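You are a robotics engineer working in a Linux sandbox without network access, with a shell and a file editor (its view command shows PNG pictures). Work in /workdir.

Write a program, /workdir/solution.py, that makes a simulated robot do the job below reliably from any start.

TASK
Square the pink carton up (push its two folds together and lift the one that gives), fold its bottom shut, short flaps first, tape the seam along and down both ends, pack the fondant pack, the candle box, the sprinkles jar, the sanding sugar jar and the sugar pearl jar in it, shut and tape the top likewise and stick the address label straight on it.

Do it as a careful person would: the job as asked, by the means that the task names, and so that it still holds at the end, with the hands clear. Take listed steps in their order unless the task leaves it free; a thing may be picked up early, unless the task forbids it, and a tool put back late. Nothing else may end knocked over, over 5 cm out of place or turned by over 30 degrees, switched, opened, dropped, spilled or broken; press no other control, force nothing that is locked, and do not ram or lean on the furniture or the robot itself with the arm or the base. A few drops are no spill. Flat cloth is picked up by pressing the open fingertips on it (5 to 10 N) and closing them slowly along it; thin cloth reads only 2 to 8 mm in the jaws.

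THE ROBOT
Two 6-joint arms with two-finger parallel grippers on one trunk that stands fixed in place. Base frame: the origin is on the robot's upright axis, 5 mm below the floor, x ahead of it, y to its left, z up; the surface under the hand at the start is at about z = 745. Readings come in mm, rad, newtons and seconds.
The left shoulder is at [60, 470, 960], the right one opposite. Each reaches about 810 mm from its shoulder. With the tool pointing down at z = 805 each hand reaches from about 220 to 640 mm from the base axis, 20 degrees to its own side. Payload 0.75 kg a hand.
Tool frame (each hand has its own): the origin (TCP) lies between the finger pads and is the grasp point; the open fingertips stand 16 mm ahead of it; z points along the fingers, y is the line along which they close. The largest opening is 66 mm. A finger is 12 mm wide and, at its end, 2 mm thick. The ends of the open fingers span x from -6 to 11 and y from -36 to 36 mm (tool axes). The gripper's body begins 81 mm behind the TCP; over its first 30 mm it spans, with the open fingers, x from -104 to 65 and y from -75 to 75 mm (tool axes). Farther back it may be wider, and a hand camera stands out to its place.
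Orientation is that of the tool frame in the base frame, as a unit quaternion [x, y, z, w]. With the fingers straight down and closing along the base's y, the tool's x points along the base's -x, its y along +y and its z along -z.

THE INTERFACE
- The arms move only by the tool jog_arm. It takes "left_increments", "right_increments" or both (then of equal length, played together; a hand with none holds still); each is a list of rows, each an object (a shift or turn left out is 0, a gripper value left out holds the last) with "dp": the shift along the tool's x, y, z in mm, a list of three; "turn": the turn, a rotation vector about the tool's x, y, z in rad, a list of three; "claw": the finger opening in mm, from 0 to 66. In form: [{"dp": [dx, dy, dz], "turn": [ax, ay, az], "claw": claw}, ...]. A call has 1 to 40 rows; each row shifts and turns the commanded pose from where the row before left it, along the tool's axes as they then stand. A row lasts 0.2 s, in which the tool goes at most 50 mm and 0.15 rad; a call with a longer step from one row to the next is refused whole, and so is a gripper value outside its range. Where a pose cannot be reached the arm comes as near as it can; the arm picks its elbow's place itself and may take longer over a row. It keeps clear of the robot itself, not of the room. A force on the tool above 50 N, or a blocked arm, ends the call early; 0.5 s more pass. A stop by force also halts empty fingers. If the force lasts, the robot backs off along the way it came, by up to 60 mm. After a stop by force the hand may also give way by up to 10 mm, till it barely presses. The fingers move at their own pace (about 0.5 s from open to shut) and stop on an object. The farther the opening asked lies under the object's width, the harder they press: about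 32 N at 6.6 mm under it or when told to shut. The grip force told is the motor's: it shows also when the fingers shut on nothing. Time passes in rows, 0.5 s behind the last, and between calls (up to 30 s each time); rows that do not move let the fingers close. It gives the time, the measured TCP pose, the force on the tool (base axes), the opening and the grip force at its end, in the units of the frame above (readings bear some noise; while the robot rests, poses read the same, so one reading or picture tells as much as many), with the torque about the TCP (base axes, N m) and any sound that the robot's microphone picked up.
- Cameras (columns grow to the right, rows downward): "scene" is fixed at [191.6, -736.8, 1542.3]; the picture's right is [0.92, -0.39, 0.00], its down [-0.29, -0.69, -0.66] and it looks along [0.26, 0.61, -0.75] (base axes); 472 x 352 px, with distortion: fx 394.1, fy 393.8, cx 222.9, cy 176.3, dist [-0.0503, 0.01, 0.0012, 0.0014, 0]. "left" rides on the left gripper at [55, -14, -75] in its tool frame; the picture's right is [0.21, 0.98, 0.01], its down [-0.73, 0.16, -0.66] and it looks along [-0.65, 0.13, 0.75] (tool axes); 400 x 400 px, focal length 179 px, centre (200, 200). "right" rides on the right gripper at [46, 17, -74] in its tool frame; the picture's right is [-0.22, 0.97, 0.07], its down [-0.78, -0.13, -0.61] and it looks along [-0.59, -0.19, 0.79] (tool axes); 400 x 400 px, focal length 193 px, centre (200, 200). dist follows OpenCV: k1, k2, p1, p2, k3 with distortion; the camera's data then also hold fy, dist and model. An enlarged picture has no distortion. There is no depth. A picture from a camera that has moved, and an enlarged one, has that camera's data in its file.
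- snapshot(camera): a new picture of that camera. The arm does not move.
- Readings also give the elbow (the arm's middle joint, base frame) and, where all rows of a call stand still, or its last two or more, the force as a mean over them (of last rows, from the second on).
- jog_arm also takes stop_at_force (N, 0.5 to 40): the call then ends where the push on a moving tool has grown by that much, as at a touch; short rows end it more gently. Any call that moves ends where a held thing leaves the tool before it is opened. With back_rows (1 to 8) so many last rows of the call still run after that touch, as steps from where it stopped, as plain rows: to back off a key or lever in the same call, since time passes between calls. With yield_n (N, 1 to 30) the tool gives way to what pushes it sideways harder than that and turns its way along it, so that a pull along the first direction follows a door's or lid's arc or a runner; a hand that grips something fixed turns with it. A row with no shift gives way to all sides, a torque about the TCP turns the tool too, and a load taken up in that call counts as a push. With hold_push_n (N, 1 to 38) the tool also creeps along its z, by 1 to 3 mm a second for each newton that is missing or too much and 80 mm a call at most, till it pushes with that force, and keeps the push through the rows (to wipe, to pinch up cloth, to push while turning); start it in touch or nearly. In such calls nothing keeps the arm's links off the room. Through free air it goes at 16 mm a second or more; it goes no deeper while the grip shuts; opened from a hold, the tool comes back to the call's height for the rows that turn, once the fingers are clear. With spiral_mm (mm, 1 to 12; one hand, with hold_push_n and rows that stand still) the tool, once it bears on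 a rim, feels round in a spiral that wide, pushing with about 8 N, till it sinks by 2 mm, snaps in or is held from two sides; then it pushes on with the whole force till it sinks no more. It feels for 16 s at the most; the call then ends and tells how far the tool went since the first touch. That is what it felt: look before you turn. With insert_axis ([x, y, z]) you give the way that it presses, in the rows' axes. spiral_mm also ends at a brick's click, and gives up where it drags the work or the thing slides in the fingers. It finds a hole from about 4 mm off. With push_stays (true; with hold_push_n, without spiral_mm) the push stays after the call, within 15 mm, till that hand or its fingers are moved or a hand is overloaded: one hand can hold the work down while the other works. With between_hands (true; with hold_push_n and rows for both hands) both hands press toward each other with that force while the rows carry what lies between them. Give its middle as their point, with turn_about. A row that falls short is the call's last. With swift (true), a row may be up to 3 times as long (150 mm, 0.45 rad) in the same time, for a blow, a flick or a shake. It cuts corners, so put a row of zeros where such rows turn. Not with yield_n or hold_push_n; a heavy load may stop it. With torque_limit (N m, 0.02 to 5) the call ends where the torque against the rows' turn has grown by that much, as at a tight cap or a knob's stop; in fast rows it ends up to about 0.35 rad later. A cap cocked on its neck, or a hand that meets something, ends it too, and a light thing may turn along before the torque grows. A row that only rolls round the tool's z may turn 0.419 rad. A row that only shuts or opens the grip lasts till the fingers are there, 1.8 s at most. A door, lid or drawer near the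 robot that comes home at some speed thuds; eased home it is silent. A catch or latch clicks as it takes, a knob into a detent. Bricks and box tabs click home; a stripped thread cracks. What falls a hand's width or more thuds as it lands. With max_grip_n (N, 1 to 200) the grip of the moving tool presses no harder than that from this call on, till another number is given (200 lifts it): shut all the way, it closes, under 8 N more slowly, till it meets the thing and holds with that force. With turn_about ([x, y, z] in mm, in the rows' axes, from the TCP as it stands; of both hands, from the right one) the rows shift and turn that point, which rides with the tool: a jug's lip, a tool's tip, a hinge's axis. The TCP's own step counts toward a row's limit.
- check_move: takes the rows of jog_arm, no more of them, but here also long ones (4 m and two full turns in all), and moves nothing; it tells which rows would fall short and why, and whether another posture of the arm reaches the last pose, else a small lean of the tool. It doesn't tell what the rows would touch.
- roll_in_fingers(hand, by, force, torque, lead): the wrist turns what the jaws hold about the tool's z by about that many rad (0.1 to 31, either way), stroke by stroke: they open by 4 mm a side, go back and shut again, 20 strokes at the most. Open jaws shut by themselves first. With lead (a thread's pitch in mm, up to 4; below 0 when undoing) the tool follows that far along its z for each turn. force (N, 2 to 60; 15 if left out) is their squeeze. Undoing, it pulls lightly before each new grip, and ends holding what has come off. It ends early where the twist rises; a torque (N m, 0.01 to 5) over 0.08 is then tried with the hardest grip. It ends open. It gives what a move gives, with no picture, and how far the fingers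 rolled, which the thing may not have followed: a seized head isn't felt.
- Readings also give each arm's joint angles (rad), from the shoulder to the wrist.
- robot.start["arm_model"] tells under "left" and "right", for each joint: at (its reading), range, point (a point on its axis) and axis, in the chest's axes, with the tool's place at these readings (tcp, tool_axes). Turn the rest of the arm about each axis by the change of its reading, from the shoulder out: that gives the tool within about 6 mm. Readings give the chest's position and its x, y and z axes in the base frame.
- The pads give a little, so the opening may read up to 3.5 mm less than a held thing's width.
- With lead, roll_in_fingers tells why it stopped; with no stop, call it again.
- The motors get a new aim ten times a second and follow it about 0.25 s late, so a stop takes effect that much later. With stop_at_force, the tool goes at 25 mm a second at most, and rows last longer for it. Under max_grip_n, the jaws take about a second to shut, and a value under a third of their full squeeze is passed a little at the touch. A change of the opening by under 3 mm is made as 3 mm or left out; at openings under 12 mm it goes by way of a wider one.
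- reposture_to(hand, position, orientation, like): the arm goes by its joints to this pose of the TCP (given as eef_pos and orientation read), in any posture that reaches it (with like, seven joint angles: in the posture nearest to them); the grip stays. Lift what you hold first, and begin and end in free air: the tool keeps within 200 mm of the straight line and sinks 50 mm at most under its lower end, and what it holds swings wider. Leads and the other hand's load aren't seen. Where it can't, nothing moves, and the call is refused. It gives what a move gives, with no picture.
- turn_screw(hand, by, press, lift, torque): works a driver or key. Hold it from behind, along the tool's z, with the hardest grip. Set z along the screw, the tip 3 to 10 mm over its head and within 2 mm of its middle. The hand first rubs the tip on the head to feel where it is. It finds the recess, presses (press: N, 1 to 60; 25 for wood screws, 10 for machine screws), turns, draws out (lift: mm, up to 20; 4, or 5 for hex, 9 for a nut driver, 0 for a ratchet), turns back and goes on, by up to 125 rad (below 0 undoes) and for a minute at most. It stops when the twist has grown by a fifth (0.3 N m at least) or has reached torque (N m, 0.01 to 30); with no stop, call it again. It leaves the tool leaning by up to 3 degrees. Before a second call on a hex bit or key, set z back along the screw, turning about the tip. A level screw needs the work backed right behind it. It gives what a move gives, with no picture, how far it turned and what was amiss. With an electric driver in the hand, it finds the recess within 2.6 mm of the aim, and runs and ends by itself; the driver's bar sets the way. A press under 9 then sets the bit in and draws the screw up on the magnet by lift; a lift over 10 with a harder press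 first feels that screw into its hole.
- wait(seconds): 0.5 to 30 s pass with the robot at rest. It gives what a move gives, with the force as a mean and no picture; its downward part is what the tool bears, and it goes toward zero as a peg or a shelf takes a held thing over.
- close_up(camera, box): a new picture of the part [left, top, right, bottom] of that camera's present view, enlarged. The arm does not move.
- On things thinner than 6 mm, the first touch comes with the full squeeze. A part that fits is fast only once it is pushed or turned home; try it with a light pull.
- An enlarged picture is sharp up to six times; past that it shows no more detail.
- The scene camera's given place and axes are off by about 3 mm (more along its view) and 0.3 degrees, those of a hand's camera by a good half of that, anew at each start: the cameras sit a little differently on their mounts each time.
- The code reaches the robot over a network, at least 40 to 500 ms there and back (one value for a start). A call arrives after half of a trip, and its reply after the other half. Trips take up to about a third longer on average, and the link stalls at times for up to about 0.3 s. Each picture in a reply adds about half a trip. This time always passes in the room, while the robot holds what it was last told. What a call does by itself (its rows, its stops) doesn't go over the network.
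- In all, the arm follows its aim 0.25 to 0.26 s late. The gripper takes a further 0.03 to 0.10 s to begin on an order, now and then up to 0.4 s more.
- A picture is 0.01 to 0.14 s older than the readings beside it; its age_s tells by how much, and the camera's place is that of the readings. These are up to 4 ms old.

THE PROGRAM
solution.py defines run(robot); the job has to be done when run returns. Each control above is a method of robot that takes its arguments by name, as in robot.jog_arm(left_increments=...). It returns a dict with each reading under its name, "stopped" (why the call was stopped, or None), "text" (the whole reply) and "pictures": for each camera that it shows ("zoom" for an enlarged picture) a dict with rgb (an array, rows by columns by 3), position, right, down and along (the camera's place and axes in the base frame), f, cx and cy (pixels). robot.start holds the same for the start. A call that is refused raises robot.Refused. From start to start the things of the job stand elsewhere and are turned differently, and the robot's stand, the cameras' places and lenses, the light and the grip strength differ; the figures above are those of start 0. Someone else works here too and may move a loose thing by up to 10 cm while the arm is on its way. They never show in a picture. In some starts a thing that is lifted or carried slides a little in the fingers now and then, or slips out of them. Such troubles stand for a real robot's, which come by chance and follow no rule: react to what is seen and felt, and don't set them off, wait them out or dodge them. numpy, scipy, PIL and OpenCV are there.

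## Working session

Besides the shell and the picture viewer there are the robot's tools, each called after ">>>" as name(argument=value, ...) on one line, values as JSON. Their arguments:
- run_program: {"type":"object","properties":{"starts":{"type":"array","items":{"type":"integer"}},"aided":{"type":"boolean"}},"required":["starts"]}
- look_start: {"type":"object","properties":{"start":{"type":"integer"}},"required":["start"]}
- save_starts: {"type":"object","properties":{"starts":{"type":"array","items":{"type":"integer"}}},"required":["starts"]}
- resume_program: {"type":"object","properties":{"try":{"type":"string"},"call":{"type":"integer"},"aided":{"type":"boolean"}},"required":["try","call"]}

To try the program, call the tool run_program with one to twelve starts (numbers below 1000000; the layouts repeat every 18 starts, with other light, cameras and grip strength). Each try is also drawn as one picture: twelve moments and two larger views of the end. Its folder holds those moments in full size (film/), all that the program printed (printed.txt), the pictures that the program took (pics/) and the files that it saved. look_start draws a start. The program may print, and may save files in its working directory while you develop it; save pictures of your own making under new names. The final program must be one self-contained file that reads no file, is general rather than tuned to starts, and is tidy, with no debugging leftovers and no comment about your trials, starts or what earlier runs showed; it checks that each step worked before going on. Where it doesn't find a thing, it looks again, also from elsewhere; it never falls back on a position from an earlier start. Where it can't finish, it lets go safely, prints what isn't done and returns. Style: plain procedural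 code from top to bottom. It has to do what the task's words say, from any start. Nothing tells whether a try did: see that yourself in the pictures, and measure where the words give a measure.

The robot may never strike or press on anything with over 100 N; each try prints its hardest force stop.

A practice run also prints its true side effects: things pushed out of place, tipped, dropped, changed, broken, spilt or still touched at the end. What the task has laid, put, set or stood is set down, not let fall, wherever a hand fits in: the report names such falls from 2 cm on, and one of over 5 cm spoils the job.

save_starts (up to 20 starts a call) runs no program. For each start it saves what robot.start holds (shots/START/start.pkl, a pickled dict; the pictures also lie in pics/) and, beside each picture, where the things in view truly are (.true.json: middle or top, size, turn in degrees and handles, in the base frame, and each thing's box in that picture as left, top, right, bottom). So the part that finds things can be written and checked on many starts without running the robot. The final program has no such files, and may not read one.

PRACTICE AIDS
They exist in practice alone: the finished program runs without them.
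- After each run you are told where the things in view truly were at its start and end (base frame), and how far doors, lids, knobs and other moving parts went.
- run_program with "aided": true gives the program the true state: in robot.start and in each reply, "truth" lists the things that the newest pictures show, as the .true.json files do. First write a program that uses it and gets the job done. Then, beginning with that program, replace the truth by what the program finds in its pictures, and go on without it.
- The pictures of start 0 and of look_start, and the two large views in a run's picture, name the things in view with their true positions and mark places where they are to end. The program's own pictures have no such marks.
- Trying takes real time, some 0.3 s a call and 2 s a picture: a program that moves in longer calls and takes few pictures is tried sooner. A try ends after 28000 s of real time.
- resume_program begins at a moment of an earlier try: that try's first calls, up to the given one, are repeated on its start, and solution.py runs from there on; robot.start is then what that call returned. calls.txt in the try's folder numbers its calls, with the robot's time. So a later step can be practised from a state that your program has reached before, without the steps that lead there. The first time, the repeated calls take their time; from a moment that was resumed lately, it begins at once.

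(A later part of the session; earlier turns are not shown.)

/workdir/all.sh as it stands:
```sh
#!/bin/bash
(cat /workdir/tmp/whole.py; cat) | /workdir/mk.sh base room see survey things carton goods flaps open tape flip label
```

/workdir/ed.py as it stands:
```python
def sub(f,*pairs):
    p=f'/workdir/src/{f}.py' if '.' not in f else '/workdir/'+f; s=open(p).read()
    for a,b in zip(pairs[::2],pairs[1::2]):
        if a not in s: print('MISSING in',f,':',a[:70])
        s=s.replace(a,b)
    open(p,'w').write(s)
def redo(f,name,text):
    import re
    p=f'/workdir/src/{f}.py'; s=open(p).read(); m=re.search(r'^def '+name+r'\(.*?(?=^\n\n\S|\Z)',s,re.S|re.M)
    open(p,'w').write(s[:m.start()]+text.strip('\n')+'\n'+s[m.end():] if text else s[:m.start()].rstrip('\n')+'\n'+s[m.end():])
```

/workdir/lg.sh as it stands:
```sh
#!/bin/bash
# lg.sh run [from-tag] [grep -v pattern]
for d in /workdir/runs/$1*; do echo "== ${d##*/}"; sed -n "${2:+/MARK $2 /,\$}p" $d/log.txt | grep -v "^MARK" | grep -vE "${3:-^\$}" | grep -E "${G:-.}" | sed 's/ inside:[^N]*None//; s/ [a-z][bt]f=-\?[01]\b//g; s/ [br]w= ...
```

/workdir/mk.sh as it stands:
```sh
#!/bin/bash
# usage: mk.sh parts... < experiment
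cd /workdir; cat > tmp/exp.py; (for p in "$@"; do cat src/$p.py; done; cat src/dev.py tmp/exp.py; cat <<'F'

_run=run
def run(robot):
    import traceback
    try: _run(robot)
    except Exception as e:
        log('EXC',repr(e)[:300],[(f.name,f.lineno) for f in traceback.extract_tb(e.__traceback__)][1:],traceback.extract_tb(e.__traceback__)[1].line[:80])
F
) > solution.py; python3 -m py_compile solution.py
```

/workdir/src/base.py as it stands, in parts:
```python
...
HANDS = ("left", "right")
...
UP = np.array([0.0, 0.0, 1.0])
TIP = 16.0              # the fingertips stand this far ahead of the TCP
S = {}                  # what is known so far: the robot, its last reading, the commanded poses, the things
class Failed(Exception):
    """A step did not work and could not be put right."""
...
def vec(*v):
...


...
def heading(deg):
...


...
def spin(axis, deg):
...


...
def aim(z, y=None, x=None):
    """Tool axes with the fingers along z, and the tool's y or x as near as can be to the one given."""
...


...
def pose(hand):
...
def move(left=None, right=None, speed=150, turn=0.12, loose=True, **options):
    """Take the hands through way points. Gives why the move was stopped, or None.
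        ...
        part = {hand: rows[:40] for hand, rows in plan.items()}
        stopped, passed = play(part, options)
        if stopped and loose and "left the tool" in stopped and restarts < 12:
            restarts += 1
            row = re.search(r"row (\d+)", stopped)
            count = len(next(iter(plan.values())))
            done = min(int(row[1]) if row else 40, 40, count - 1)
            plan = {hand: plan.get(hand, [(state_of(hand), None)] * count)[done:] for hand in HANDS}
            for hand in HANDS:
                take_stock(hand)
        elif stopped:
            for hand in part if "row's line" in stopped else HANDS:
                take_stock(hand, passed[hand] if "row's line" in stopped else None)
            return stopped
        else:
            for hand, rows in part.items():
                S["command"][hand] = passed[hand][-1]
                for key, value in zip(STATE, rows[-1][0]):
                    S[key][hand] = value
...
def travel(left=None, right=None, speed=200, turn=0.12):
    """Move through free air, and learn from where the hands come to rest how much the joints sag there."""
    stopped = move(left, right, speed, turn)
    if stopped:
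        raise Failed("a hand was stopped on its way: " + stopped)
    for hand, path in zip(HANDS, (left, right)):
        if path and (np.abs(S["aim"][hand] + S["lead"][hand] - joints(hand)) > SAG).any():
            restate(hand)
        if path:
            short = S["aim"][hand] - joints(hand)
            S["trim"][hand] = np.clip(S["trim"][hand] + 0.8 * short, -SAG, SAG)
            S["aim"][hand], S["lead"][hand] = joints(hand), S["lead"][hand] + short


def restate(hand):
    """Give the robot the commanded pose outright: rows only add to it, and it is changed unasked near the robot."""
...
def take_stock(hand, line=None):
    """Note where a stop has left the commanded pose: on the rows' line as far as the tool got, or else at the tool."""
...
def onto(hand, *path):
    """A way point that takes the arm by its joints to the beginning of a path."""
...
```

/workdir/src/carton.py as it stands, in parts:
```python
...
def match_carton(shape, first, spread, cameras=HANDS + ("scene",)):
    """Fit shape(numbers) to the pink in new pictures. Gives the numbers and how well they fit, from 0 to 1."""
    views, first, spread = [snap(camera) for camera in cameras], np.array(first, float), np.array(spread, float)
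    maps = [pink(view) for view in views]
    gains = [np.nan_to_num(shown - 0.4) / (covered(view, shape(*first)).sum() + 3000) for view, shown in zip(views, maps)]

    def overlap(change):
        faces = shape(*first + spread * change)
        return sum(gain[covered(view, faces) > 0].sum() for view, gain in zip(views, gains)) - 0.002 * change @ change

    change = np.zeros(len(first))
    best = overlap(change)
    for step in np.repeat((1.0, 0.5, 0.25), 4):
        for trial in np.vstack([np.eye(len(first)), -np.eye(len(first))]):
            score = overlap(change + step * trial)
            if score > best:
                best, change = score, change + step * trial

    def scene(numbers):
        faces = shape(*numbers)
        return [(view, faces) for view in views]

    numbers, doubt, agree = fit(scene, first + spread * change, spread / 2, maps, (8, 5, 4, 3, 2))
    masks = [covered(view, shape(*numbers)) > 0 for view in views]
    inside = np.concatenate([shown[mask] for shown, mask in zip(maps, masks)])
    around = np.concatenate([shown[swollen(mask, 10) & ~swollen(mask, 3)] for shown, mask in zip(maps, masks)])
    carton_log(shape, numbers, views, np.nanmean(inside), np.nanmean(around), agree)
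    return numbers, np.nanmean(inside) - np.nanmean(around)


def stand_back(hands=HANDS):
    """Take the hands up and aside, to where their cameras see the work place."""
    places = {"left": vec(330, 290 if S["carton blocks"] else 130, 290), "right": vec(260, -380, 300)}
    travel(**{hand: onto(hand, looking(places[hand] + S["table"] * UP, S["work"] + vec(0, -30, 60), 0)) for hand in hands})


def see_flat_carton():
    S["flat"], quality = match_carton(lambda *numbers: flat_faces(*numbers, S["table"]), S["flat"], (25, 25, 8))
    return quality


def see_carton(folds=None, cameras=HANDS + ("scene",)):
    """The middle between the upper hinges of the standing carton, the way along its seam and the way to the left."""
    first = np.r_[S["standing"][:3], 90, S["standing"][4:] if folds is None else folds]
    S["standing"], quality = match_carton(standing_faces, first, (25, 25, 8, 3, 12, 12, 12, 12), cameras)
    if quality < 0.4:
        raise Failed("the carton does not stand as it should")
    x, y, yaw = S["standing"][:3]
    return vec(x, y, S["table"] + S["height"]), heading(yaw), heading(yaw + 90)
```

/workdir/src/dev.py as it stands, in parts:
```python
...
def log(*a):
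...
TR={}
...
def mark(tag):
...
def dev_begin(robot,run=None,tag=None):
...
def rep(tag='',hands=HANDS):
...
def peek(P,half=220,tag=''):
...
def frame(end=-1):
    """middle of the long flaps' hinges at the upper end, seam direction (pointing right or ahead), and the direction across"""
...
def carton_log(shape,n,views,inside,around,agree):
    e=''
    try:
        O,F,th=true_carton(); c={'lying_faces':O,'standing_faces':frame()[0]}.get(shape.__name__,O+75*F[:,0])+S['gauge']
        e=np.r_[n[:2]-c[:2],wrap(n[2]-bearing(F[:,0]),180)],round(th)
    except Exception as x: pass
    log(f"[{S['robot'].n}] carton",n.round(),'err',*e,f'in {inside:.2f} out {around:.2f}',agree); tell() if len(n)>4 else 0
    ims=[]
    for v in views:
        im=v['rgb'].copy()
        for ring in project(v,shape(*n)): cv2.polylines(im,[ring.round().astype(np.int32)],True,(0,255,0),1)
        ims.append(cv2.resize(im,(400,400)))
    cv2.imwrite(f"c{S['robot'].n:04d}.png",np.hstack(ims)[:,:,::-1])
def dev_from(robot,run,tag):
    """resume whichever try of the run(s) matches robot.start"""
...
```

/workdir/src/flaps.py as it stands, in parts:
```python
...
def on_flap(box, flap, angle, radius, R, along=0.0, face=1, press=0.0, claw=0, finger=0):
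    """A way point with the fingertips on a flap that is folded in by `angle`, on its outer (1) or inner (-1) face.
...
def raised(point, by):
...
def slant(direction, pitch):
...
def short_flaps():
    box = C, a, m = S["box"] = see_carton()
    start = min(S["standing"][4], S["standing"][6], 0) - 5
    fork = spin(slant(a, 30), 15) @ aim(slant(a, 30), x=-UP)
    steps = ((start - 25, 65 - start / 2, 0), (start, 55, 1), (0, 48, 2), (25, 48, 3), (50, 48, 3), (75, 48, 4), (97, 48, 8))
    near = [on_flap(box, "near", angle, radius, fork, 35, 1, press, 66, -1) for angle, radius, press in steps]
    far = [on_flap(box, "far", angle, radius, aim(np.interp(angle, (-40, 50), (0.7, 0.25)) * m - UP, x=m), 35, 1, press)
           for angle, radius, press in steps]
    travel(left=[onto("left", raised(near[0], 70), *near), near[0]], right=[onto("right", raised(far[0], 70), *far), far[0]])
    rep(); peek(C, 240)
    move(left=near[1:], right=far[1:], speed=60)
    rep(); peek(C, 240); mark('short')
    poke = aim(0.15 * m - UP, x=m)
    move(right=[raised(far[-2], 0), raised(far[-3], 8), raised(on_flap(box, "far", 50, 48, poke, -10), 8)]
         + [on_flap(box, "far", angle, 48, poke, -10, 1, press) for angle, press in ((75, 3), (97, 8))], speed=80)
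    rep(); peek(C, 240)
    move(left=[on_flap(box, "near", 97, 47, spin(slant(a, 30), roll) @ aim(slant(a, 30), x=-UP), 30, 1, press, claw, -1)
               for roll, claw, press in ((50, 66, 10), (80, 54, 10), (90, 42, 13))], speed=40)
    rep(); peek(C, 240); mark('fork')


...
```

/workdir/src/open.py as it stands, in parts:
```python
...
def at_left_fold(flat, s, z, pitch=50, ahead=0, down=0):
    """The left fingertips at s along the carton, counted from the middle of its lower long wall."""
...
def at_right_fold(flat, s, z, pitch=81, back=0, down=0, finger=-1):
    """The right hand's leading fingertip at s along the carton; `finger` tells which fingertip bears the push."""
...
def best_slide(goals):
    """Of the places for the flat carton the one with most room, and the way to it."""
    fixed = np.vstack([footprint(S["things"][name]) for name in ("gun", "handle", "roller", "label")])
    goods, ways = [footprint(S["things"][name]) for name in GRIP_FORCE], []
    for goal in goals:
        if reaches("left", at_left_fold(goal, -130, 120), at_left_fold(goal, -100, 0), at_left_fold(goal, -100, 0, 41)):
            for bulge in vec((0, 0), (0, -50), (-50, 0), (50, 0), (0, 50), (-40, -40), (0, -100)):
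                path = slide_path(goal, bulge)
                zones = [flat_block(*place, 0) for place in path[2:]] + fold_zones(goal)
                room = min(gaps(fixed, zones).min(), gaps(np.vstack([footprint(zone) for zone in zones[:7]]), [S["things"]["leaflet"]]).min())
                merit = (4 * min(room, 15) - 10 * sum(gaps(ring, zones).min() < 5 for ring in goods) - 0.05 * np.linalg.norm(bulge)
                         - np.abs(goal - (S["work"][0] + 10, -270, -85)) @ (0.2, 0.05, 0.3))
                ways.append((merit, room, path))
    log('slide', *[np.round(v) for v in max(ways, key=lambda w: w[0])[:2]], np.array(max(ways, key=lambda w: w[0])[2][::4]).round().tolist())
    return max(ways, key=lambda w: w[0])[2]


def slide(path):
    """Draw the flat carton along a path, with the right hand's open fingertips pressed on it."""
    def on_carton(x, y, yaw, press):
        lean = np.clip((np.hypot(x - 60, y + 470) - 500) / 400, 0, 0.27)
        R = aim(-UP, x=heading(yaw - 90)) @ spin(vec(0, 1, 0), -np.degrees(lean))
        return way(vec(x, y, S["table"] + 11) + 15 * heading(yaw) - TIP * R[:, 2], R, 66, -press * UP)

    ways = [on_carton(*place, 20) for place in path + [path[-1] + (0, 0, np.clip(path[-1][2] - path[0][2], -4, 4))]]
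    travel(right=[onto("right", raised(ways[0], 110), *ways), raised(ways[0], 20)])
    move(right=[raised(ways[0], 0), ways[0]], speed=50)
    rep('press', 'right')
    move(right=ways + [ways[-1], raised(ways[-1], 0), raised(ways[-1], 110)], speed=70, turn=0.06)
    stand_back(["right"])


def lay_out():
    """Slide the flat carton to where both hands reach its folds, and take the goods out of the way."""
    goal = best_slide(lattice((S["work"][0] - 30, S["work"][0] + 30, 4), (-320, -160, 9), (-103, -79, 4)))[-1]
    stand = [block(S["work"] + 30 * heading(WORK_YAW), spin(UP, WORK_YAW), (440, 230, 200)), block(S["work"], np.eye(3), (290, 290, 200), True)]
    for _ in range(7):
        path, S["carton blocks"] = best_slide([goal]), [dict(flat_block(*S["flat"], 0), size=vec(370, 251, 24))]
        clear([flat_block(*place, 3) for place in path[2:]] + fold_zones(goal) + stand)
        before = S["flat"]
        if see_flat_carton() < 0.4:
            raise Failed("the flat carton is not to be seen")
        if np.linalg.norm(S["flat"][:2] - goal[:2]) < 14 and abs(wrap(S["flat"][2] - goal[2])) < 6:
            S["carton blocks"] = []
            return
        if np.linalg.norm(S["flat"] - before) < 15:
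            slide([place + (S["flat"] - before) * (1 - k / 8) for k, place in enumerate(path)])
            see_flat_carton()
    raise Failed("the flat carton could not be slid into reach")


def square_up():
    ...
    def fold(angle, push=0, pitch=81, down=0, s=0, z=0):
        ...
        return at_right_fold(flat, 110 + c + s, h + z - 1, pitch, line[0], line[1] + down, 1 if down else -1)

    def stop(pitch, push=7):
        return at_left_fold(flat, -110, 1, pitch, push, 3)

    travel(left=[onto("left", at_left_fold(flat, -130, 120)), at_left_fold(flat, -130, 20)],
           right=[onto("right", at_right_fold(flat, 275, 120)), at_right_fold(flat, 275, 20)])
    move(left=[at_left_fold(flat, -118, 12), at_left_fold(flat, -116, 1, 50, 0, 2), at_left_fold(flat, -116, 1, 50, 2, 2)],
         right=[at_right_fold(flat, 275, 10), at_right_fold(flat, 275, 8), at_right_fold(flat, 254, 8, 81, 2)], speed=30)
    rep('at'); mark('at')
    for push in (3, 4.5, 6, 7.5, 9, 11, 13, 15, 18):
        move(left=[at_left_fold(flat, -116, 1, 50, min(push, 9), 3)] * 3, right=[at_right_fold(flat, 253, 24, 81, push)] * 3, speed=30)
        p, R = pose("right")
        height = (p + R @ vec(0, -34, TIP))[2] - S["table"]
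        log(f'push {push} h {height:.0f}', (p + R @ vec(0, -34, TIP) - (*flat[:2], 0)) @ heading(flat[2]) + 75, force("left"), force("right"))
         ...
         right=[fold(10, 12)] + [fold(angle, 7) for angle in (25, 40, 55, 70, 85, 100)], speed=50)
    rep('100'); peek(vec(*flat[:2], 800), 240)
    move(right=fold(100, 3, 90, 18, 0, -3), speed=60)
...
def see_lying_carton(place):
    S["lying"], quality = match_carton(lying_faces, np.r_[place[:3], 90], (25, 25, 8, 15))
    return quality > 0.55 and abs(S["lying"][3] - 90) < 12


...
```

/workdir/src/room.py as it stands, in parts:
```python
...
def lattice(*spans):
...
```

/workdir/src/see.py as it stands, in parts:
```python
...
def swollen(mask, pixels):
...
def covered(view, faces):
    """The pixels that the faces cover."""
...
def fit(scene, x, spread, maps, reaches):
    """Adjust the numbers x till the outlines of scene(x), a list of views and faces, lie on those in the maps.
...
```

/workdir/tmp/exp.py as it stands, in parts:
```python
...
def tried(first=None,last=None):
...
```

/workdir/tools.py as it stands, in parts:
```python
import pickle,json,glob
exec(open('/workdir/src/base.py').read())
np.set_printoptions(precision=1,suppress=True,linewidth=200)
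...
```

View /workdir/tmp/a.png

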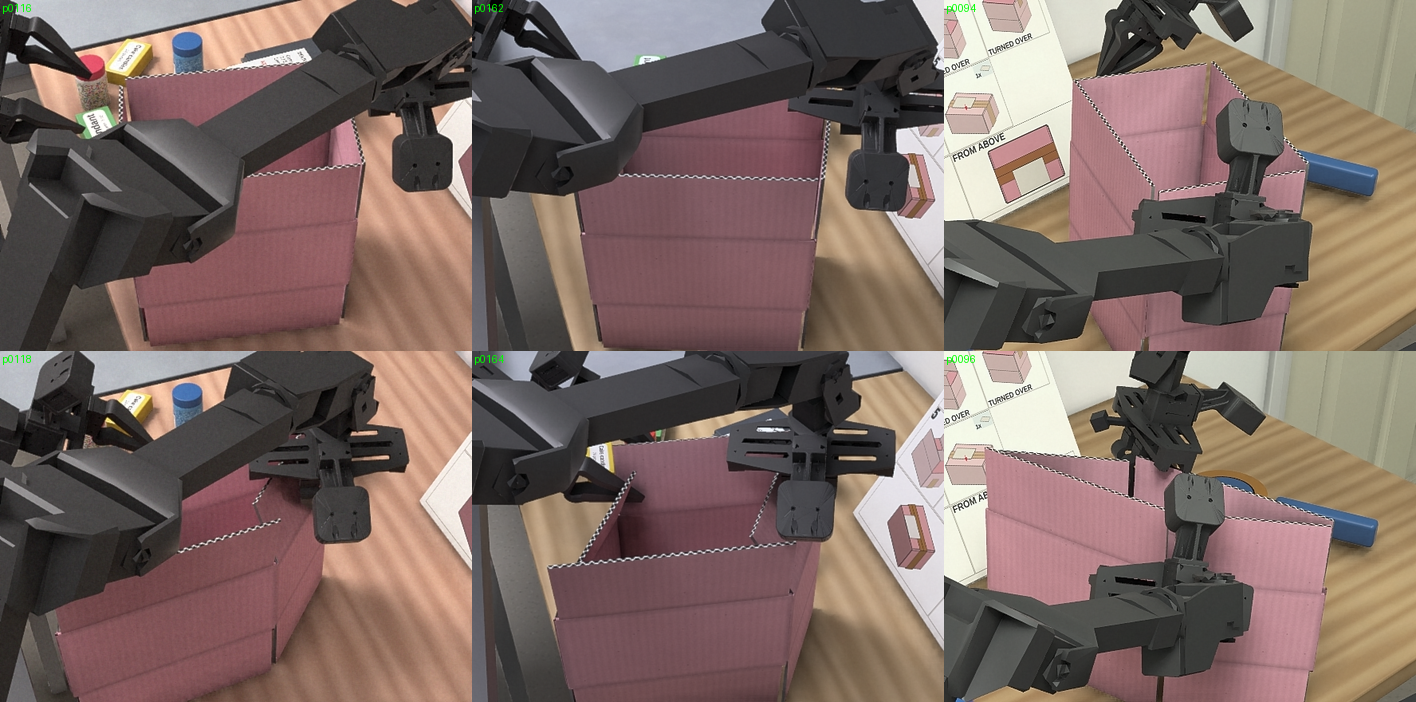

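```bash
cd /workdir && ./all.sh <<'E'
def run(robot):
    dev_from(robot,'073_start3','set')
    box = C, a, m = S["box"] = see_carton()
    fork = spin(slant(a, 30), 15) @ aim(slant(a, 30), x=-UP)
    steps = ((-30, 70, 0), (-5, 62, 0), (5,62,0.5), (15, 60, .5), (25, 58, 1), (37,55,1), (50, 52, 1.5), (62,48,2), (75, 48, 3), (97, 48, 8))
    near = [on_flap(box, "near", angle, radius, fork, 35, 1, press, 66, -1) for angle, radius, press in steps]
    far = [on_flap(box, "far", angle, radius, aim(np.interp(angle, (-40, 50), (0.7, 0.25)) * m -np.interp(angle, (-30,0, 50), (0,.25,0))*a- UP, x=m), 45, 1, press) for angle, radius, press in steps]
    travel(left=[onto("left", raised(near[0], 70), *near), near[0]], right=[onto("right", raised(far[0], 70), *far), far[0]])
    for i in range(1,len(steps)):
        move(left=near[i], right=far[i], speed=60); peek(C,240)
        c,aa,mm=frame(); c=c+S['gauge']
        log(steps[i],*[(np.array([aa,mm,UP])@(pose(h)[0]+pose(h)[1]@vec(0,-34*(h=='left'),16)-c)).round() for h in HANDS])
E
```

```text
(no output)
```

>>> resume_program(try="073_start3", call=157, aided=true)

```text
start 3: the program ran to its end; ended at 289 s after 22 calls; force stops 0; side effects: order carton left bottom is still touched; order carton right bottom is still touched; order carton front bottom is still touched; picture: runs/074_start3/film.png
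truly, at the start (base frame, mm): pink carton middle [387.0, -174.0, 737.0], turned -60.0 degrees; fondant pack middle [299.0, 43.0, 752.0], turned 70.0 degrees; pink carton inside top [348.0, -196.0, 814.0], turned -60.0 degrees; candle box middle [336.0, 198.0, 748.0], turned -94.0 degrees; sprinkles jar middle [394.0, 181.0, 772.0], turned 176.0 degrees; sanding sugar jar middle [403.0, 18.0, 772.0], turned 20.0 degrees; sugar pearl jar middle [532.0, -29.0, 772.0], turned 3.0 degrees; address label middle [538.0, 110.0, 811.0], turned -71.0 degrees; pink carton left bottom flap middle [296.0, -186.0, 744.0], turned to 0.0 degrees (shut 90.0, open 0.0); pink carton left wall middle [369.0, -143.0, 744.0], turned to 2.0 degrees (shut 90.0, open 0.0); pink carton front bottom flap middle [310.0, -218.0, 737.0], turned to 0.0 degrees (shut 90.0, open 0.0); label feeder middle [562.0, 119.0, 773.0], turned -71.0 degrees; pink carton left top flap middle [443.0, -101.0, 744.0], turned to 0.0 degrees (shut 90.0, open 0.0); pink carton front top flap middle [464.0, -129.0, 737.0], turned to 0.0 degrees (shut 90.0, open 0.0); pink carton back bottom flap middle [385.0, -348.0, 747.0], turned to 0.0 degrees (shut 90.0, open 0.0); pink carton back wall middle [462.0, -304.0, 747.0], turned to 178.0 degrees (shut 90.0, open 0.0)
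truly, at the end (base frame, mm): pink carton middle [398.0, -244.0, 862.0], turned -16.0 degrees; candle box middle [336.0, 198.0, 748.0], turned -94.0 degrees; sprinkles jar middle [394.0, 181.0, 772.0], turned 176.0 degrees; sugar pearl jar middle [532.0, -29.0, 772.0], turned 3.0 degrees; address label middle [538.0, 110.0, 811.0], turned -71.0 degrees; pink carton right bottom flap middle [493.0, -190.0, 904.0], turned to 98.1 degrees (shut 90.0, open 0.0); pink carton back bottom flap middle [446.0, -97.0, 951.0], turned to -2.7 degrees (shut 90.0, open 0.0); pink carton left bottom flap middle [349.0, -152.0, 899.0], turned to 104.7 degrees (shut 90.0, open 0.0); pink carton right wall middle [529.0, -202.0, 862.0], turned to 87.6 degrees (shut 90.0, open 0.0); pink carton back wall middle [446.0, -98.0, 862.0], turned to 92.4 degrees (shut 90.0, open 0.0); pink carton left wall middle [314.0, -141.0, 862.0], turned to 87.6 degrees (shut 90.0, open 0.0); pink carton front bottom flap middle [398.0, -245.0, 951.0], turned to -1.3 degrees (shut 90.0, open 0.0); pink carton right top flap middle [529.0, -202.0, 777.0], turned to 0.1 degrees (shut 90.0, open 0.0); pink carton back top flap middle [445.0, -100.0, 773.0], turned to 2.5 degrees (shut 90.0, open 0.0); pink carton left top flap middle [314.0, -141.0, 777.0], turned to -0.0 degrees (shut 90.0, open 0.0); pink carton front top flap middle [398.0, -244.0, 773.0], turned to 1.2 degrees (shut 90.0, open 0.0)
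truly, parts that move: pink carton left bottom flap turns from 90 (shut) to 0 (open) degrees: 0 at the start, 0 to 104.7 on the way, 104.7 at the end; pink carton left wall turns from 90 (shut) to 0 (open) degrees: 2 at the start, 2 to 135 on the way, 87.6 at the end; pink carton front bottom flap turns from 90 (shut) to 0 (open) degrees: 0 at the start, -5.1 to 0.5 on the way, -1.3 at the end; pink carton left top flap turns from 90 (shut) to 0 (open) degrees: 0 at the start, 0 to 0 on the way, -0 at the end; pink carton front top flap turns from 90 (shut) to 0 (open) degrees: 0 at the start, 0 to 1.9 on the way, 1.2 at the end; pink carton back bottom flap turns from 90 (shut) to 0 (open) degrees: 0 at the start, -6.3 to 0 on the way, -2.7 at the end; pink carton back wall turns from 90 (shut) to 0 (open) degrees: 178 at the start, 45 to 178 on the way, 92.4 at the end; pink carton right bottom flap turns from 90 (shut) to 0 (open) degrees: -0 at the start, -0 to 98.2 on the way, 98.1 at the end
```

```bash
cd /workdir && ./lg.sh 074
```

```text
== 074_start3
[160] carton [418 -165 -17 85 -1 5 4 -2] err [1.1 5.4 -1.8] 83 in 0.76 out 0.02 [60 65 57]
[160] TRUE lw=83 carton:[389 -241 862] y-15 t90
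[163] TRUE lw=83 carton:[388 -241 862] y-15 t90
(-5, 62, 0) [-116 43 58] [126 46 55]
[165] TRUE lbf=4 rbf=5 lw=83 carton:[388 -241 863] y-15 t90
(5, 62, 0.5) [-106 42 58] [118 46 56]
[167] TRUE lbf=9 rbf=14 lw=83 carton:[388 -242 862] y-15 t90
(15, 60, 0.5) [-102 39 55] [109 45 48]
[169] TRUE lbf=16 rbf=20 lw=83 carton:[387 -243 862] y-16 t90
(25, 58, 1) [-95 38 51] [103 45 46]
[171] TRUE lbf=25 rbf=31 lw=83 carton:[387 -244 862] y-16 t90
(37, 55, 1) [-88 35 45] [95 46 42]
[173] TRUE bbf=-3 fbf=-2 lbf=35 rbf=43 lw=83 carton:[387 -244 862] y-16 t90
(50, 52, 1.5) [-79 34 40] [86 47 35]
[175] TRUE bbf=-4 fbf=-3 lbf=44 rbf=51 lw=83 carton:[387 -243 862] y-16 t90
(62, 48, 2) [-74 34 36] [81 47 30]
[177] TRUE bbf=-6 fbf=-5 lbf=54 rbf=58 lw=84 carton:[388 -243 862] y-16 t90
(75, 48, 3) [-69 33 30] [78 47 25]
[179] TRUE bbf=-3 lbf=105 rbf=98 btf=2 lw=88 carton:[398 -244 862] y-16 t90
(97, 48, 8) [-67 39 -5] [66 45 -8]
```

```bash
cd /workdir && python3 - <<'E'
from ed import *
sub('base','''    for hand in HANDS:
        take_stock(hand)
\0''','''''') if 0 else 0
s=open('src/base.py').read()
s=s.rstrip('\n')+'\n        restate(hand)\n'; open('src/base.py','w').write(s)
s=open('src/open.py').read()
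i=s.index('    for push in (3, 4.5'); j=s.index("    rep('100')")
s=s[:i]+'''    for push, tilt in ((5, 1.5), (6, 4), (8, 7), (10, 10), (12, 13), (15, 16), (18, 19)):
        c, h = heading(tilt)[:2]
        move(left=[at_left_fold(flat, -116, 1, 50, min(push, 9), 3)] * 2, right=[at_right_fold(flat, 370 * c - 115, 370 * h + 3, 81, push * c, push * h)] * 2, speed=40)
        p, R = pose("right")
        span = np.linalg.norm(p + R @ vec(0, -34, TIP) - vec(*flat[:2], S["table"] + 3) + 190 * heading(flat[2]))
        if span < 361:
            break
    log('push', push, round(span)); peek(vec(*flat[:2], 780), 240)
    move(left=[stop(pitch) for pitch in (48, 47, 45, 42, 41)], right=[fold(angle, 6) for angle in (max(40, 2.5 * tilt), 55, 70, 85, 100)], speed=50)
'''+s[j:]
open('src/open.py','w').write(s)
sub('open','at_right_fold(flat, 275, 8), at_right_fold(flat, 254, 8, 81, 2)','at_right_fold(flat, 275, 9), at_right_fold(flat, 254, 9, 81, 2)',
"rep('at'); mark('at')","log('at', (pose('right')[0] + pose('right')[1] @ vec(0, -34, TIP))[2] - S['table']); mark('at')",
'''- 0.05 * np.linalg.norm(bulge)
''','''- 0.05 * np.linalg.norm(bulge)
                         - 0.3 * max(4 * abs(path[-1][2] - path[0][2]) - np.linalg.norm(np.diff(path, axis=0)[:, :2], axis=1).sum(), 0) ** 0.9
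''','np.clip(path[-1][2] - path[0][2], -4, 4)','np.clip(path[-1][2] - path[0][2], -2, 2)',
'''    stand_back(["right"])


def lay_out''','''    stand_back(["right"])
    S["flat"] = path[-1]


def lay_out''','''        if see_flat_carton() < 0.4:
            raise Failed("the flat carton is not to be seen")
''','''        see_flat_carton()
''','return quality > 0.55 and','return quality and')
sub('flaps','''    steps = ((start - 25, 65 - start / 2, 0), (start, 55, 1), (0, 48, 2), (25, 48, 3), (50, 48, 3), (75, 48, 4), (97, 48, 8))''',
'''    steps = ((start - 25, 65 - start / 2, 0), (start, 60, 0.5), (0, 60, 1), (25, 56, 2), (50, 50, 3), (75, 48, 5), (97, 48, 8))''',
'fork, 35, 1, press, 66, -1','fork, 30, 1, press, 66, -1',
'''aim(np.interp(angle, (-40, 50), (0.7, 0.25)) * m - UP, x=m), 35, 1, press)''','''aim(np.interp(angle, (-40, 50), (0.7, 0.25)) * m - np.interp(angle, (-30, 0, 50), (0, 0.25, 0)) * a - UP, x=m), 48, 1, press)''')
sub('carton','''    change = np.zeros(len(first))
    best = overlap(change)
    for step in np.repeat((1.0, 0.5, 0.25), 4):
        for trial in np.vstack([np.eye(len(first)), -np.eye(len(first))]):
            score = overlap(change + step * trial)
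            if score > best:
                best, change = score, change + step * trial

''','')
s=open('src/carton.py').read()
i=s.index('    numbers, doubt, agree = fit('); j=s.index("\n\ndef stand_back")
s=s[:i]+'''    far_off = np.pad(lattice((-4.2, 4.2, 7), (-4.2, 4.2, 7), (-7.5, 7.5, 7)), ((0, 0), (0, len(first) - 3)))
    for guesses in ([np.zeros(len(first))], far_off):
        change = max(guesses, key=overlap)
        best = overlap(change)
        for step in np.repeat((1.0, 0.5, 0.25), 4):
            for trial in np.vstack([np.eye(len(first)), -np.eye(len(first))]):
                score = overlap(change + step * trial)
                if score > best:
                    best, change = score, change + step * trial
        numbers, doubt, agree = fit(scene, first + spread * change, spread / 2, maps, (8, 5, 4, 3, 2))
        masks = [covered(view, shape(*numbers)) > 0 for view in views]
        inside = np.nanmean(np.concatenate([shown[mask] for shown, mask in zip(maps, masks)]))
        around = np.nanmean(np.concatenate([shown[swollen(mask, 10) & ~swollen(mask, 3)] for shown, mask in zip(maps, masks)]))
        carton_log(shape, numbers, views, inside, around, agree)
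        if inside > 0.45 and around < 0.1:
            return numbers, True
    return numbers, False
'''+s[j:]
open('src/carton.py','w').write(s)
sub('carton','- 0.002 * change @ change','- 0.002 * change[3:] @ change[3:]','Gives the numbers and how well they fit, from 0 to 1.','Gives the numbers, and whether they fit well.',
'''(25, 25, 8))
    return quality''','''(25, 25, 8))
    if not quality:
        raise Failed("the flat carton is not to be seen")''','if quality < 0.4:','if not quality:')
sub('carton','quality','found'); sub('open','quality','found')
sub('dev','''    ims=[]
    for v in views:''','''    pickle.dump((shape.__name__,n,S.get('height'),[{k:x for k,x in v.items() if k not in('smooth','tint','light')} for v in views],copy.deepcopy(TR)),open(f"v{S['robot'].n:04d}.pkl",'wb'))
    ims=[]
    for v in views:''')
E
./all.sh <<'E'
def run(robot):
    dev_begin(robot); tried()
E
./lg.sh 073_start3 survey | sed -n 4,14p
```

```text
[39] seen fondant pack [299 42 69] err [0.2 -0.5 -0.5] sc 0.79 [0.1 0.1] [93 9]
[42] grip fondant pack | l p[299 42 765] e[0 1 -3] F[2 -3 2] w47.6
 [43] stopped in row 3 (left hand): the held thing left the tool; the commanded pose is now the measured one
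 [44] stopped in row 1 (left hand): the held thing left the tool; the commanded pose is now the measured one
[50] seen fondant pack [304 42 74] err [-0.2 0 0.5] sc 0.79 [0.1 0.1] [94 7]
[53] grip fondant pack | l p[303 42 766] e[0 1 -1] F[-1 1 4] w47.6
shift fondant pack left 35 [420 268.9 767.8]
[56] put | l p[418 266 769] e[-1 -2 1] F[1 -1 2] w47.6
[59] seen fondant pack [419 266 73] err [-0.2 -0.1 -1 ] sc 0.55 [0.2 0.2] [99 40]
[63] seen blue jar [403 18 -90] err [-0.1 -0.1 0 ] sc 0.74 [0.1 0.1] [238 0]
[66] grip blue jar | l p[404 16 803] e[1 -1 1] F[7 -8 5] w44.5
```

>>> run_program(starts=[0,3,6,12], aided=true)

```text
start 0: the program ran to its end; ended at 498 s after 242 calls; force stops 0; side effects: none; picture: runs/075_start0/film.png
truly, at the start (base frame, mm): fondant pack middle [335.0, 125.0, 762.0], turned 91.0 degrees; pink carton inside top [444.0, -167.0, 823.0], turned -100.0 degrees; candle box middle [331.0, 8.0, 757.0], turned -79.0 degrees; sprinkles jar middle [350.0, 213.0, 781.0], turned 161.0 degrees; sanding sugar jar middle [493.0, 210.0, 781.0], turned -149.0 degrees; sugar pearl jar middle [492.0, -29.0, 781.0], turned 38.0 degrees; address label middle [577.0, 89.0, 820.0], turned -91.0 degrees; pink carton front bottom flap middle [401.0, -159.0, 747.0], turned to 0.0 degrees (shut 90.0, open 0.0); pink carton left bottom flap middle [411.0, -125.0, 753.0], turned to 0.0 degrees (shut 90.0, open 0.0); pink carton back bottom flap middle [374.0, -307.0, 756.0], turned to 0.0 degrees (shut 90.0, open 0.0); pink carton right bottom flap middle [372.0, -342.0, 749.0], turned to -0.0 degrees (shut 90.0, open 0.0); pink carton left wall middle [494.0, -140.0, 753.0], turned to 2.0 degrees (shut 90.0, open 0.0); pink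 carton back wall middle [462.0, -322.0, 756.0], turned to 178.0 degrees (shut 90.0, open 0.0); label feeder middle [603.0, 88.0, 782.0], turned -91.0 degrees; pink carton right wall middle [456.0, -357.0, 749.0], turned to 2.0 degrees (shut 90.0, open 0.0); pink carton left top flap middle [578.0, -155.0, 753.0], turned to 0.0 degrees (shut 90.0, open 0.0)
truly, at the end (base frame, mm): pink carton middle [399.0, -233.0, 797.0], turned 167.0 degrees; fondant pack middle [412.0, -171.0, 765.0], turned -103.0 degrees; pink carton inside top [416.0, -158.0, 753.0], turned 167.0 degrees; candle box middle [420.0, 272.0, 757.0], turned -134.0 degrees; sprinkles jar middle [350.0, 213.0, 781.0], turned 161.0 degrees; sanding sugar jar middle [493.0, 210.0, 781.0], turned -149.0 degrees; sugar pearl jar middle [422.0, 149.0, 781.0], turned 82.0 degrees; address label middle [577.0, 89.0, 820.0], turned -91.0 degrees; pink carton front top flap middle [393.0, -260.0, 875.0], turned to -45.5 degrees (shut 90.0, open 0.0); pink carton back top flap middle [440.0, -53.0, 870.0], turned to -54.1 degrees (shut 90.0, open 0.0); pink carton left top flap middle [548.0, -188.0, 874.0], turned to -37.9 degrees (shut 90.0, open 0.0); pink carton right top flap middle [281.0, -128.0, 872.0], turned to -44.0 degrees (shut 90.0, open 0.0); pink carton back wall middle [433.0, -83.0, 797.0], turned to 89.9 degrees (shut 90.0, open 0.0); pink carton right wall middle [307.0, -134.0, 797.0], turned to 90.1 degrees (shut 90.0, open 0.0); pink carton left wall middle [525.0, -183.0, 797.0], turned to 90.1 degrees (shut 90.0, open 0.0); pink carton front bottom flap middle [407.0, -196.0, 747.0], turned to 90.2 degrees (shut 90.0, open 0.0)
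truly, parts that move: pink carton front bottom flap turns from 90 (shut) to 0 (open) degrees: 0 at the start, -0.9 to 90.3 on the way, 90.2 at the end; pink carton left bottom flap turns from 90 (shut) to 0 (open) degrees: 0 at the start, 0 to 104.7 on the way, 89.9 at the end; pink carton back bottom flap turns from 90 (shut) to 0 (open) degrees: 0 at the start, -1.3 to 90.3 on the way, 90.2 at the end; pink carton right bottom flap turns from 90 (shut) to 0 (open) degrees: -0 at the start, -0 to 101.3 on the way, 89.9 at the end; pink carton left wall turns from 90 (shut) to 0 (open) degrees: 2 at the start, 2 to 135 on the way, 90.1 at the end; pink carton back wall turns from 90 (shut) to 0 (open) degrees: 178 at the start, 45 to 178 on the way, 89.9 at the end; pink carton right wall turns from 90 (shut) to 0 (open) degrees: 2 at the start, 2 to 135 on the way, 90.1 at the end; pink carton left top flap turns from 90 (shut) to 0 (open) degrees: 0 at the start, -37.9 to 0 on the way, -37.9 at the end

start 3: the program ran to its end; ended at 349 s after 217 calls; force stops 4, the hardest at 50 N; side effects: order carton back bottom is still touched; order gun is still touched; picture: runs/075_start3/film.png
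truly, at the start (base frame, mm): pink carton middle [387.0, -174.0, 737.0], turned -60.0 degrees; fondant pack middle [299.0, 43.0, 752.0], turned 70.0 degrees; pink carton inside top [348.0, -196.0, 814.0], turned -60.0 degrees; candle box middle [336.0, 198.0, 748.0], turned -94.0 degrees; sprinkles jar middle [394.0, 181.0, 772.0], turned 176.0 degrees; sanding sugar jar middle [403.0, 18.0, 772.0], turned 20.0 degrees; sugar pearl jar middle [532.0, -29.0, 772.0], turned 3.0 degrees; address label middle [538.0, 110.0, 811.0], turned -71.0 degrees; pink carton left bottom flap middle [296.0, -186.0, 744.0], turned to 0.0 degrees (shut 90.0, open 0.0); pink carton left wall middle [369.0, -143.0, 744.0], turned to 2.0 degrees (shut 90.0, open 0.0); pink carton front bottom flap middle [310.0, -218.0, 737.0], turned to 0.0 degrees (shut 90.0, open 0.0); label feeder middle [562.0, 119.0, 773.0], turned -71.0 degrees; pink carton left top flap middle [443.0, -101.0, 744.0], turned to 0.0 degrees (shut 90.0, open 0.0); pink carton front top flap middle [464.0, -129.0, 737.0], turned to 0.0 degrees (shut 90.0, open 0.0); pink carton back bottom flap middle [385.0, -348.0, 747.0], turned to 0.0 degrees (shut 90.0, open 0.0); pink carton back wall middle [462.0, -304.0, 747.0], turned to 178.0 degrees (shut 90.0, open 0.0)
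truly, at the end (base frame, mm): pink carton middle [312.0, -178.0, 862.0], turned -50.0 degrees; fondant pack middle [420.0, 270.0, 752.0], turned 75.0 degrees; candle box middle [336.0, 198.0, 748.0], turned -94.0 degrees; sprinkles jar middle [394.0, 181.0, 772.0], turned 176.0 degrees; sanding sugar jar middle [276.0, 241.0, 772.0], turned 6.0 degrees; sugar pearl jar middle [532.0, -29.0, 772.0], turned 3.0 degrees; address label middle [538.0, 110.0, 811.0], turned -71.0 degrees; pink carton right bottom flap middle [416.0, -185.0, 914.0], turned to 81.9 degrees (shut 90.0, open 0.0); pink carton back bottom flap middle [412.0, -89.0, 944.0], turned to 32.2 degrees (shut 90.0, open 0.0); blue tape gun middle [528.0, -519.0, 1002.0], turned -28.0 degrees; pink carton right wall middle [441.0, -214.0, 862.0], turned to 91.8 degrees (shut 90.0, open 0.0); pink carton back wall middle [427.0, -77.0, 861.0], turned to 88.2 degrees (shut 90.0, open 0.0); pink carton front bottom flap middle [315.0, -176.0, 951.0], turned to 4.8 degrees (shut 90.0, open 0.0); pink carton left bottom flap middle [324.0, -70.0, 910.0], turned to 87.8 degrees (shut 90.0, open 0.0); pink carton right top flap middle [440.0, -213.0, 777.0], turned to 1.3 degrees (shut 90.0, open 0.0); pink carton back top flap middle [421.0, -81.0, 773.0], turned to 10.5 degrees (shut 90.0, open 0.0)
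truly, parts that move: pink carton left bottom flap turns from 90 (shut) to 0 (open) degrees: 0 at the start, 0 to 104.5 on the way, 87.8 at the end; pink carton left wall turns from 90 (shut) to 0 (open) degrees: 2 at the start, 2 to 135 on the way, 91.3 at the end; pink carton front bottom flap turns from 90 (shut) to 0 (open) degrees: 0 at the start, -1 to 4.8 on the way, 4.8 at the end; pink carton left top flap turns from 90 (shut) to 0 (open) degrees: 0 at the start, -1.3 to 0 on the way, -1.3 at the end; pink carton front top flap turns from 90 (shut) to 0 (open) degrees: 0 at the start, -1.1 to 2.7 on the way, 2.7 at the end; pink carton back bottom flap turns from 90 (shut) to 0 (open) degrees: 0 at the start, -1.8 to 43.8 on the way, 32.2 at the end; pink carton back wall turns from 90 (shut) to 0 (open) degrees: 178 at the start, 45 to 178 on the way, 88.2 at the end; pink carton right bottom flap turns from 90 (shut) to 0 (open) degrees: -0 at the start, -0 to 109.7 on the way, 81.9 at the end

start 6: the program ran to its end; ended at 224 s after 125 calls; force stops 0; side effects: order gun is still touched; picture: runs/075_start6/film.png
truly, at the start (base frame, mm): pink carton middle [432.0, -75.0, 740.0], turned -91.0 degrees; fondant pack middle [306.0, 216.0, 754.0], turned 5.0 degrees; pink carton inside top [387.0, -74.0, 817.0], turned -91.0 degrees; candle box middle [445.0, 245.0, 751.0], turned 86.0 degrees; sprinkles jar middle [333.0, 128.0, 772.0], turned -109.0 degrees; sanding sugar jar middle [458.0, 92.0, 772.0], turned 113.0 degrees; sugar pearl jar middle [368.0, 320.0, 772.0], turned 46.0 degrees; address label middle [582.0, 206.0, 813.0], turned -80.0 degrees; pink carton left bottom flap middle [348.0, -38.0, 747.0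], turned to 0.0 degrees (shut 90.0, open 0.0); pink carton front bottom flap middle [343.0, -73.0, 740.0], turned to 0.0 degrees (shut 90.0, open 0.0); pink carton back bottom flap middle [339.0, -223.0, 749.0], turned to 0.0 degrees (shut 90.0, open 0.0); pink carton left wall middle [433.0, -40.0, 747.0], turned to 2.0 degrees (shut 90.0, open 0.0); pink carton back wall middle [428.0, -225.0, 749.0], turned to 178.0 degrees (shut 90.0, open 0.0); pink carton left top flap middle [518.0, -42.0, 747.0], turned to 0.0 degrees (shut 90.0, open 0.0); pink carton front top flap middle [521.0, -78.0, 740.0], turned to 0.0 degrees (shut 90.0, open 0.0); label feeder middle [608.0, 210.0, 776.0], turned -80.0 degrees
truly, at the end (base frame, mm): pink carton middle [327.0, -179.0, 861.0], turned -26.0 degrees; fondant pack middle [306.0, 216.0, 754.0], turned 5.0 degrees; candle box middle [445.0, 245.0, 751.0], turned 86.0 degrees; sprinkles jar middle [333.0, 128.0, 772.0], turned -109.0 degrees; sanding sugar jar middle [458.0, 92.0, 772.0], turned 113.0 degrees; sugar pearl jar middle [368.0, 320.0, 772.0], turned 46.0 degrees; address label middle [582.0, 206.0, 813.0], turned -80.0 degrees; pink carton right wall middle [480.0, -172.0, 863.0], turned to 72.1 degrees (shut 90.0, open 0.0); pink carton right bottom flap middle [473.0, -168.0, 947.0], turned to 12.5 degrees (shut 90.0, open 0.0); blue tape gun middle [566.0, -370.0, 1005.0], turned -1.0 degrees; pink carton back wall middle [432.0, -67.0, 865.0], turned to 107.9 degrees (shut 90.0, open 0.0); pink carton back bottom flap middle [443.0, -44.0, 943.0], turned to -45.5 degrees (shut 90.0, open 0.0); pink carton right top flap middle [480.0, -169.0, 778.0], turned to 1.6 degrees (shut 90.0, open 0.0); pink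 carton front bottom flap middle [319.0, -195.0, 946.0], turned to -23.3 degrees (shut 90.0, open 0.0); pink carton back top flap middle [433.0, -65.0, 776.0], turned to 0.5 degrees (shut 90.0, open 0.0); pink carton front top flap middle [322.0, -189.0, 774.0], turned to -21.7 degrees (shut 90.0, open 0.0)
truly, parts that move: pink carton left bottom flap turns from 90 (shut) to 0 (open) degrees: 0 at the start, -0.1 to 38.2 on the way, 19.3 at the end; pink carton front bottom flap turns from 90 (shut) to 0 (open) degrees: 0 at the start, -44.6 to 0.7 on the way, -23.3 at the end; pink carton back bottom flap turns from 90 (shut) to 0 (open) degrees: 0 at the start, -91.3 to 0.6 on the way, -45.5 at the end; pink carton left wall turns from 90 (shut) to 0 (open) degrees: 2 at the start, 2 to 135 on the way, 53.1 at the end; pink carton back wall turns from 90 (shut) to 0 (open) degrees: 178 at the start, 45 to 178 on the way, 107.9 at the end; pink carton left top flap turns from 90 (shut) to 0 (open) degrees: 0 at the start, -0.1 to 0 on the way, -0.1 at the end; pink carton front top flap turns from 90 (shut) to 0 (open) degrees: 0 at the start, -40.7 to 1.3 on the way, -21.7 at the end; pink carton back top flap turns from 90 (shut) to 0 (open) degrees: 0 at the start, -0.7 to 1.4 on the way, 0.5 at the end

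start 12: the program ran to its end; ended at 225 s after 138 calls; force stops 1, the hardest at 51 N; side effects: order gun is still touched; order carton left bottom is still touched; order carton back bottom is still touched; picture: runs/075_start12/film.png
truly, at the start (base frame, mm): fondant pack middle [287.0, 55.0, 759.0], turned -98.0 degrees; pink carton inside top [417.0, -257.0, 821.0], turned 12.0 degrees; candle box middle [417.0, 138.0, 754.0], turned 78.0 degrees; sprinkles jar middle [345.0, 232.0, 776.0], turned -41.0 degrees; sanding sugar jar middle [465.0, 9.0, 776.0], turned -91.0 degrees; sugar pearl jar middle [488.0, 251.0, 776.0], turned 85.0 degrees; address label middle [573.0, 36.0, 817.0], turned -93.0 degrees; pink carton left wall middle [373.0, -221.0, 750.0], turned to 2.0 degrees (shut 90.0, open 0.0); pink carton left top flap middle [356.0, -138.0, 750.0], turned to 0.0 degrees (shut 90.0, open 0.0); pink carton left bottom flap middle [391.0, -304.0, 750.0], turned to 0.0 degrees (shut 90.0, open 0.0); pink carton front top flap middle [389.0, -127.0, 744.0], turned to 0.0 degrees (shut 90.0, open 0.0); pink carton front bottom flap middle [426.0, -301.0, 744.0], turned to 0.0 degrees (shut 90.0, open 0.0); label feeder middle [599.0, 35.0, 780.0], turned -93.0 degrees; pink carton back top flap middle [536.0, -96.0, 753.0], turned to 0.0 degrees (shut 90.0, open 0.0); pink carton back wall middle [554.0, -183.0, 753.0], turned to 178.0 degrees (shut 90.0, open 0.0); pink carton back bottom flap middle [572.0, -270.0, 753.0], turned to 0.0 degrees (shut 90.0, open 0.0)
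truly, at the end (base frame, mm): pink carton middle [377.0, -286.0, 869.0], turned -24.0 degrees; fondant pack middle [287.0, 55.0, 759.0], turned -98.0 degrees; pink carton inside top [409.0, -216.0, 913.0], turned -24.0 degrees; candle box middle [417.0, 138.0, 754.0], turned 78.0 degrees; sprinkles jar middle [345.0, 232.0, 776.0], turned -41.0 degrees; sanding sugar jar middle [266.0, 201.0, 776.0], turned -136.0 degrees; sugar pearl jar middle [488.0, 251.0, 776.0], turned 85.0 degrees; address label middle [573.0, 36.0, 817.0], turned -93.0 degrees; pink carton back bottom flap middle [459.0, -142.0, 955.0], turned to -18.2 degrees (shut 90.0, open 0.0); blue tape gun middle [665.0, -546.0, 1005.0], turned -67.0 degrees; pink carton back wall middle [454.0, -153.0, 868.0], turned to 96.0 degrees (shut 90.0, open 0.0); pink carton left bottom flap middle [313.0, -173.0, 953.0], turned to -2.0 degrees (shut 90.0, open 0.0); pink carton right bottom flap middle [490.0, -250.0, 936.0], turned to 56.5 degrees (shut 90.0, open 0.0); pink carton left wall middle [314.0, -174.0, 868.0], turned to 84.0 degrees (shut 90.0, open 0.0); pink carton front bottom flap middle [377.0, -285.0, 957.0], turned to 1.0 degrees (shut 90.0, open 0.0); pink carton right wall middle [518.0, -266.0, 868.0], turned to 84.0 degrees (shut 90.0, open 0.0)
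truly, parts that move: pink carton left wall turns from 90 (shut) to 0 (open) degrees: 2 at the start, 2 to 135 on the way, 84 at the end; pink carton left top flap turns from 90 (shut) to 0 (open) degrees: 0 at the start, -0.3 to 0 on the way, -0.3 at the end; pink carton left bottom flap turns from 90 (shut) to 0 (open) degrees: 0 at the start, -2.1 to 8.1 on the way, -2 at the end; pink carton front top flap turns from 90 (shut) to 0 (open) degrees: 0 at the start, -17 to 1.4 on the way, -17 at the end; pink carton front bottom flap turns from 90 (shut) to 0 (open) degrees: 0 at the start, -2 to 9.7 on the way, 1 at the end; pink carton back top flap turns from 90 (shut) to 0 (open) degrees: 0 at the start, -8.9 to 0.1 on the way, -8.9 at the end; pink carton back wall turns from 90 (shut) to 0 (open) degrees: 178 at the start, 45 to 178 on the way, 96 at the end; pink carton back bottom flap turns from 90 (shut) to 0 (open) degrees: 0 at the start, -35.9 to 0.6 on the way, -18.2 at the end
```

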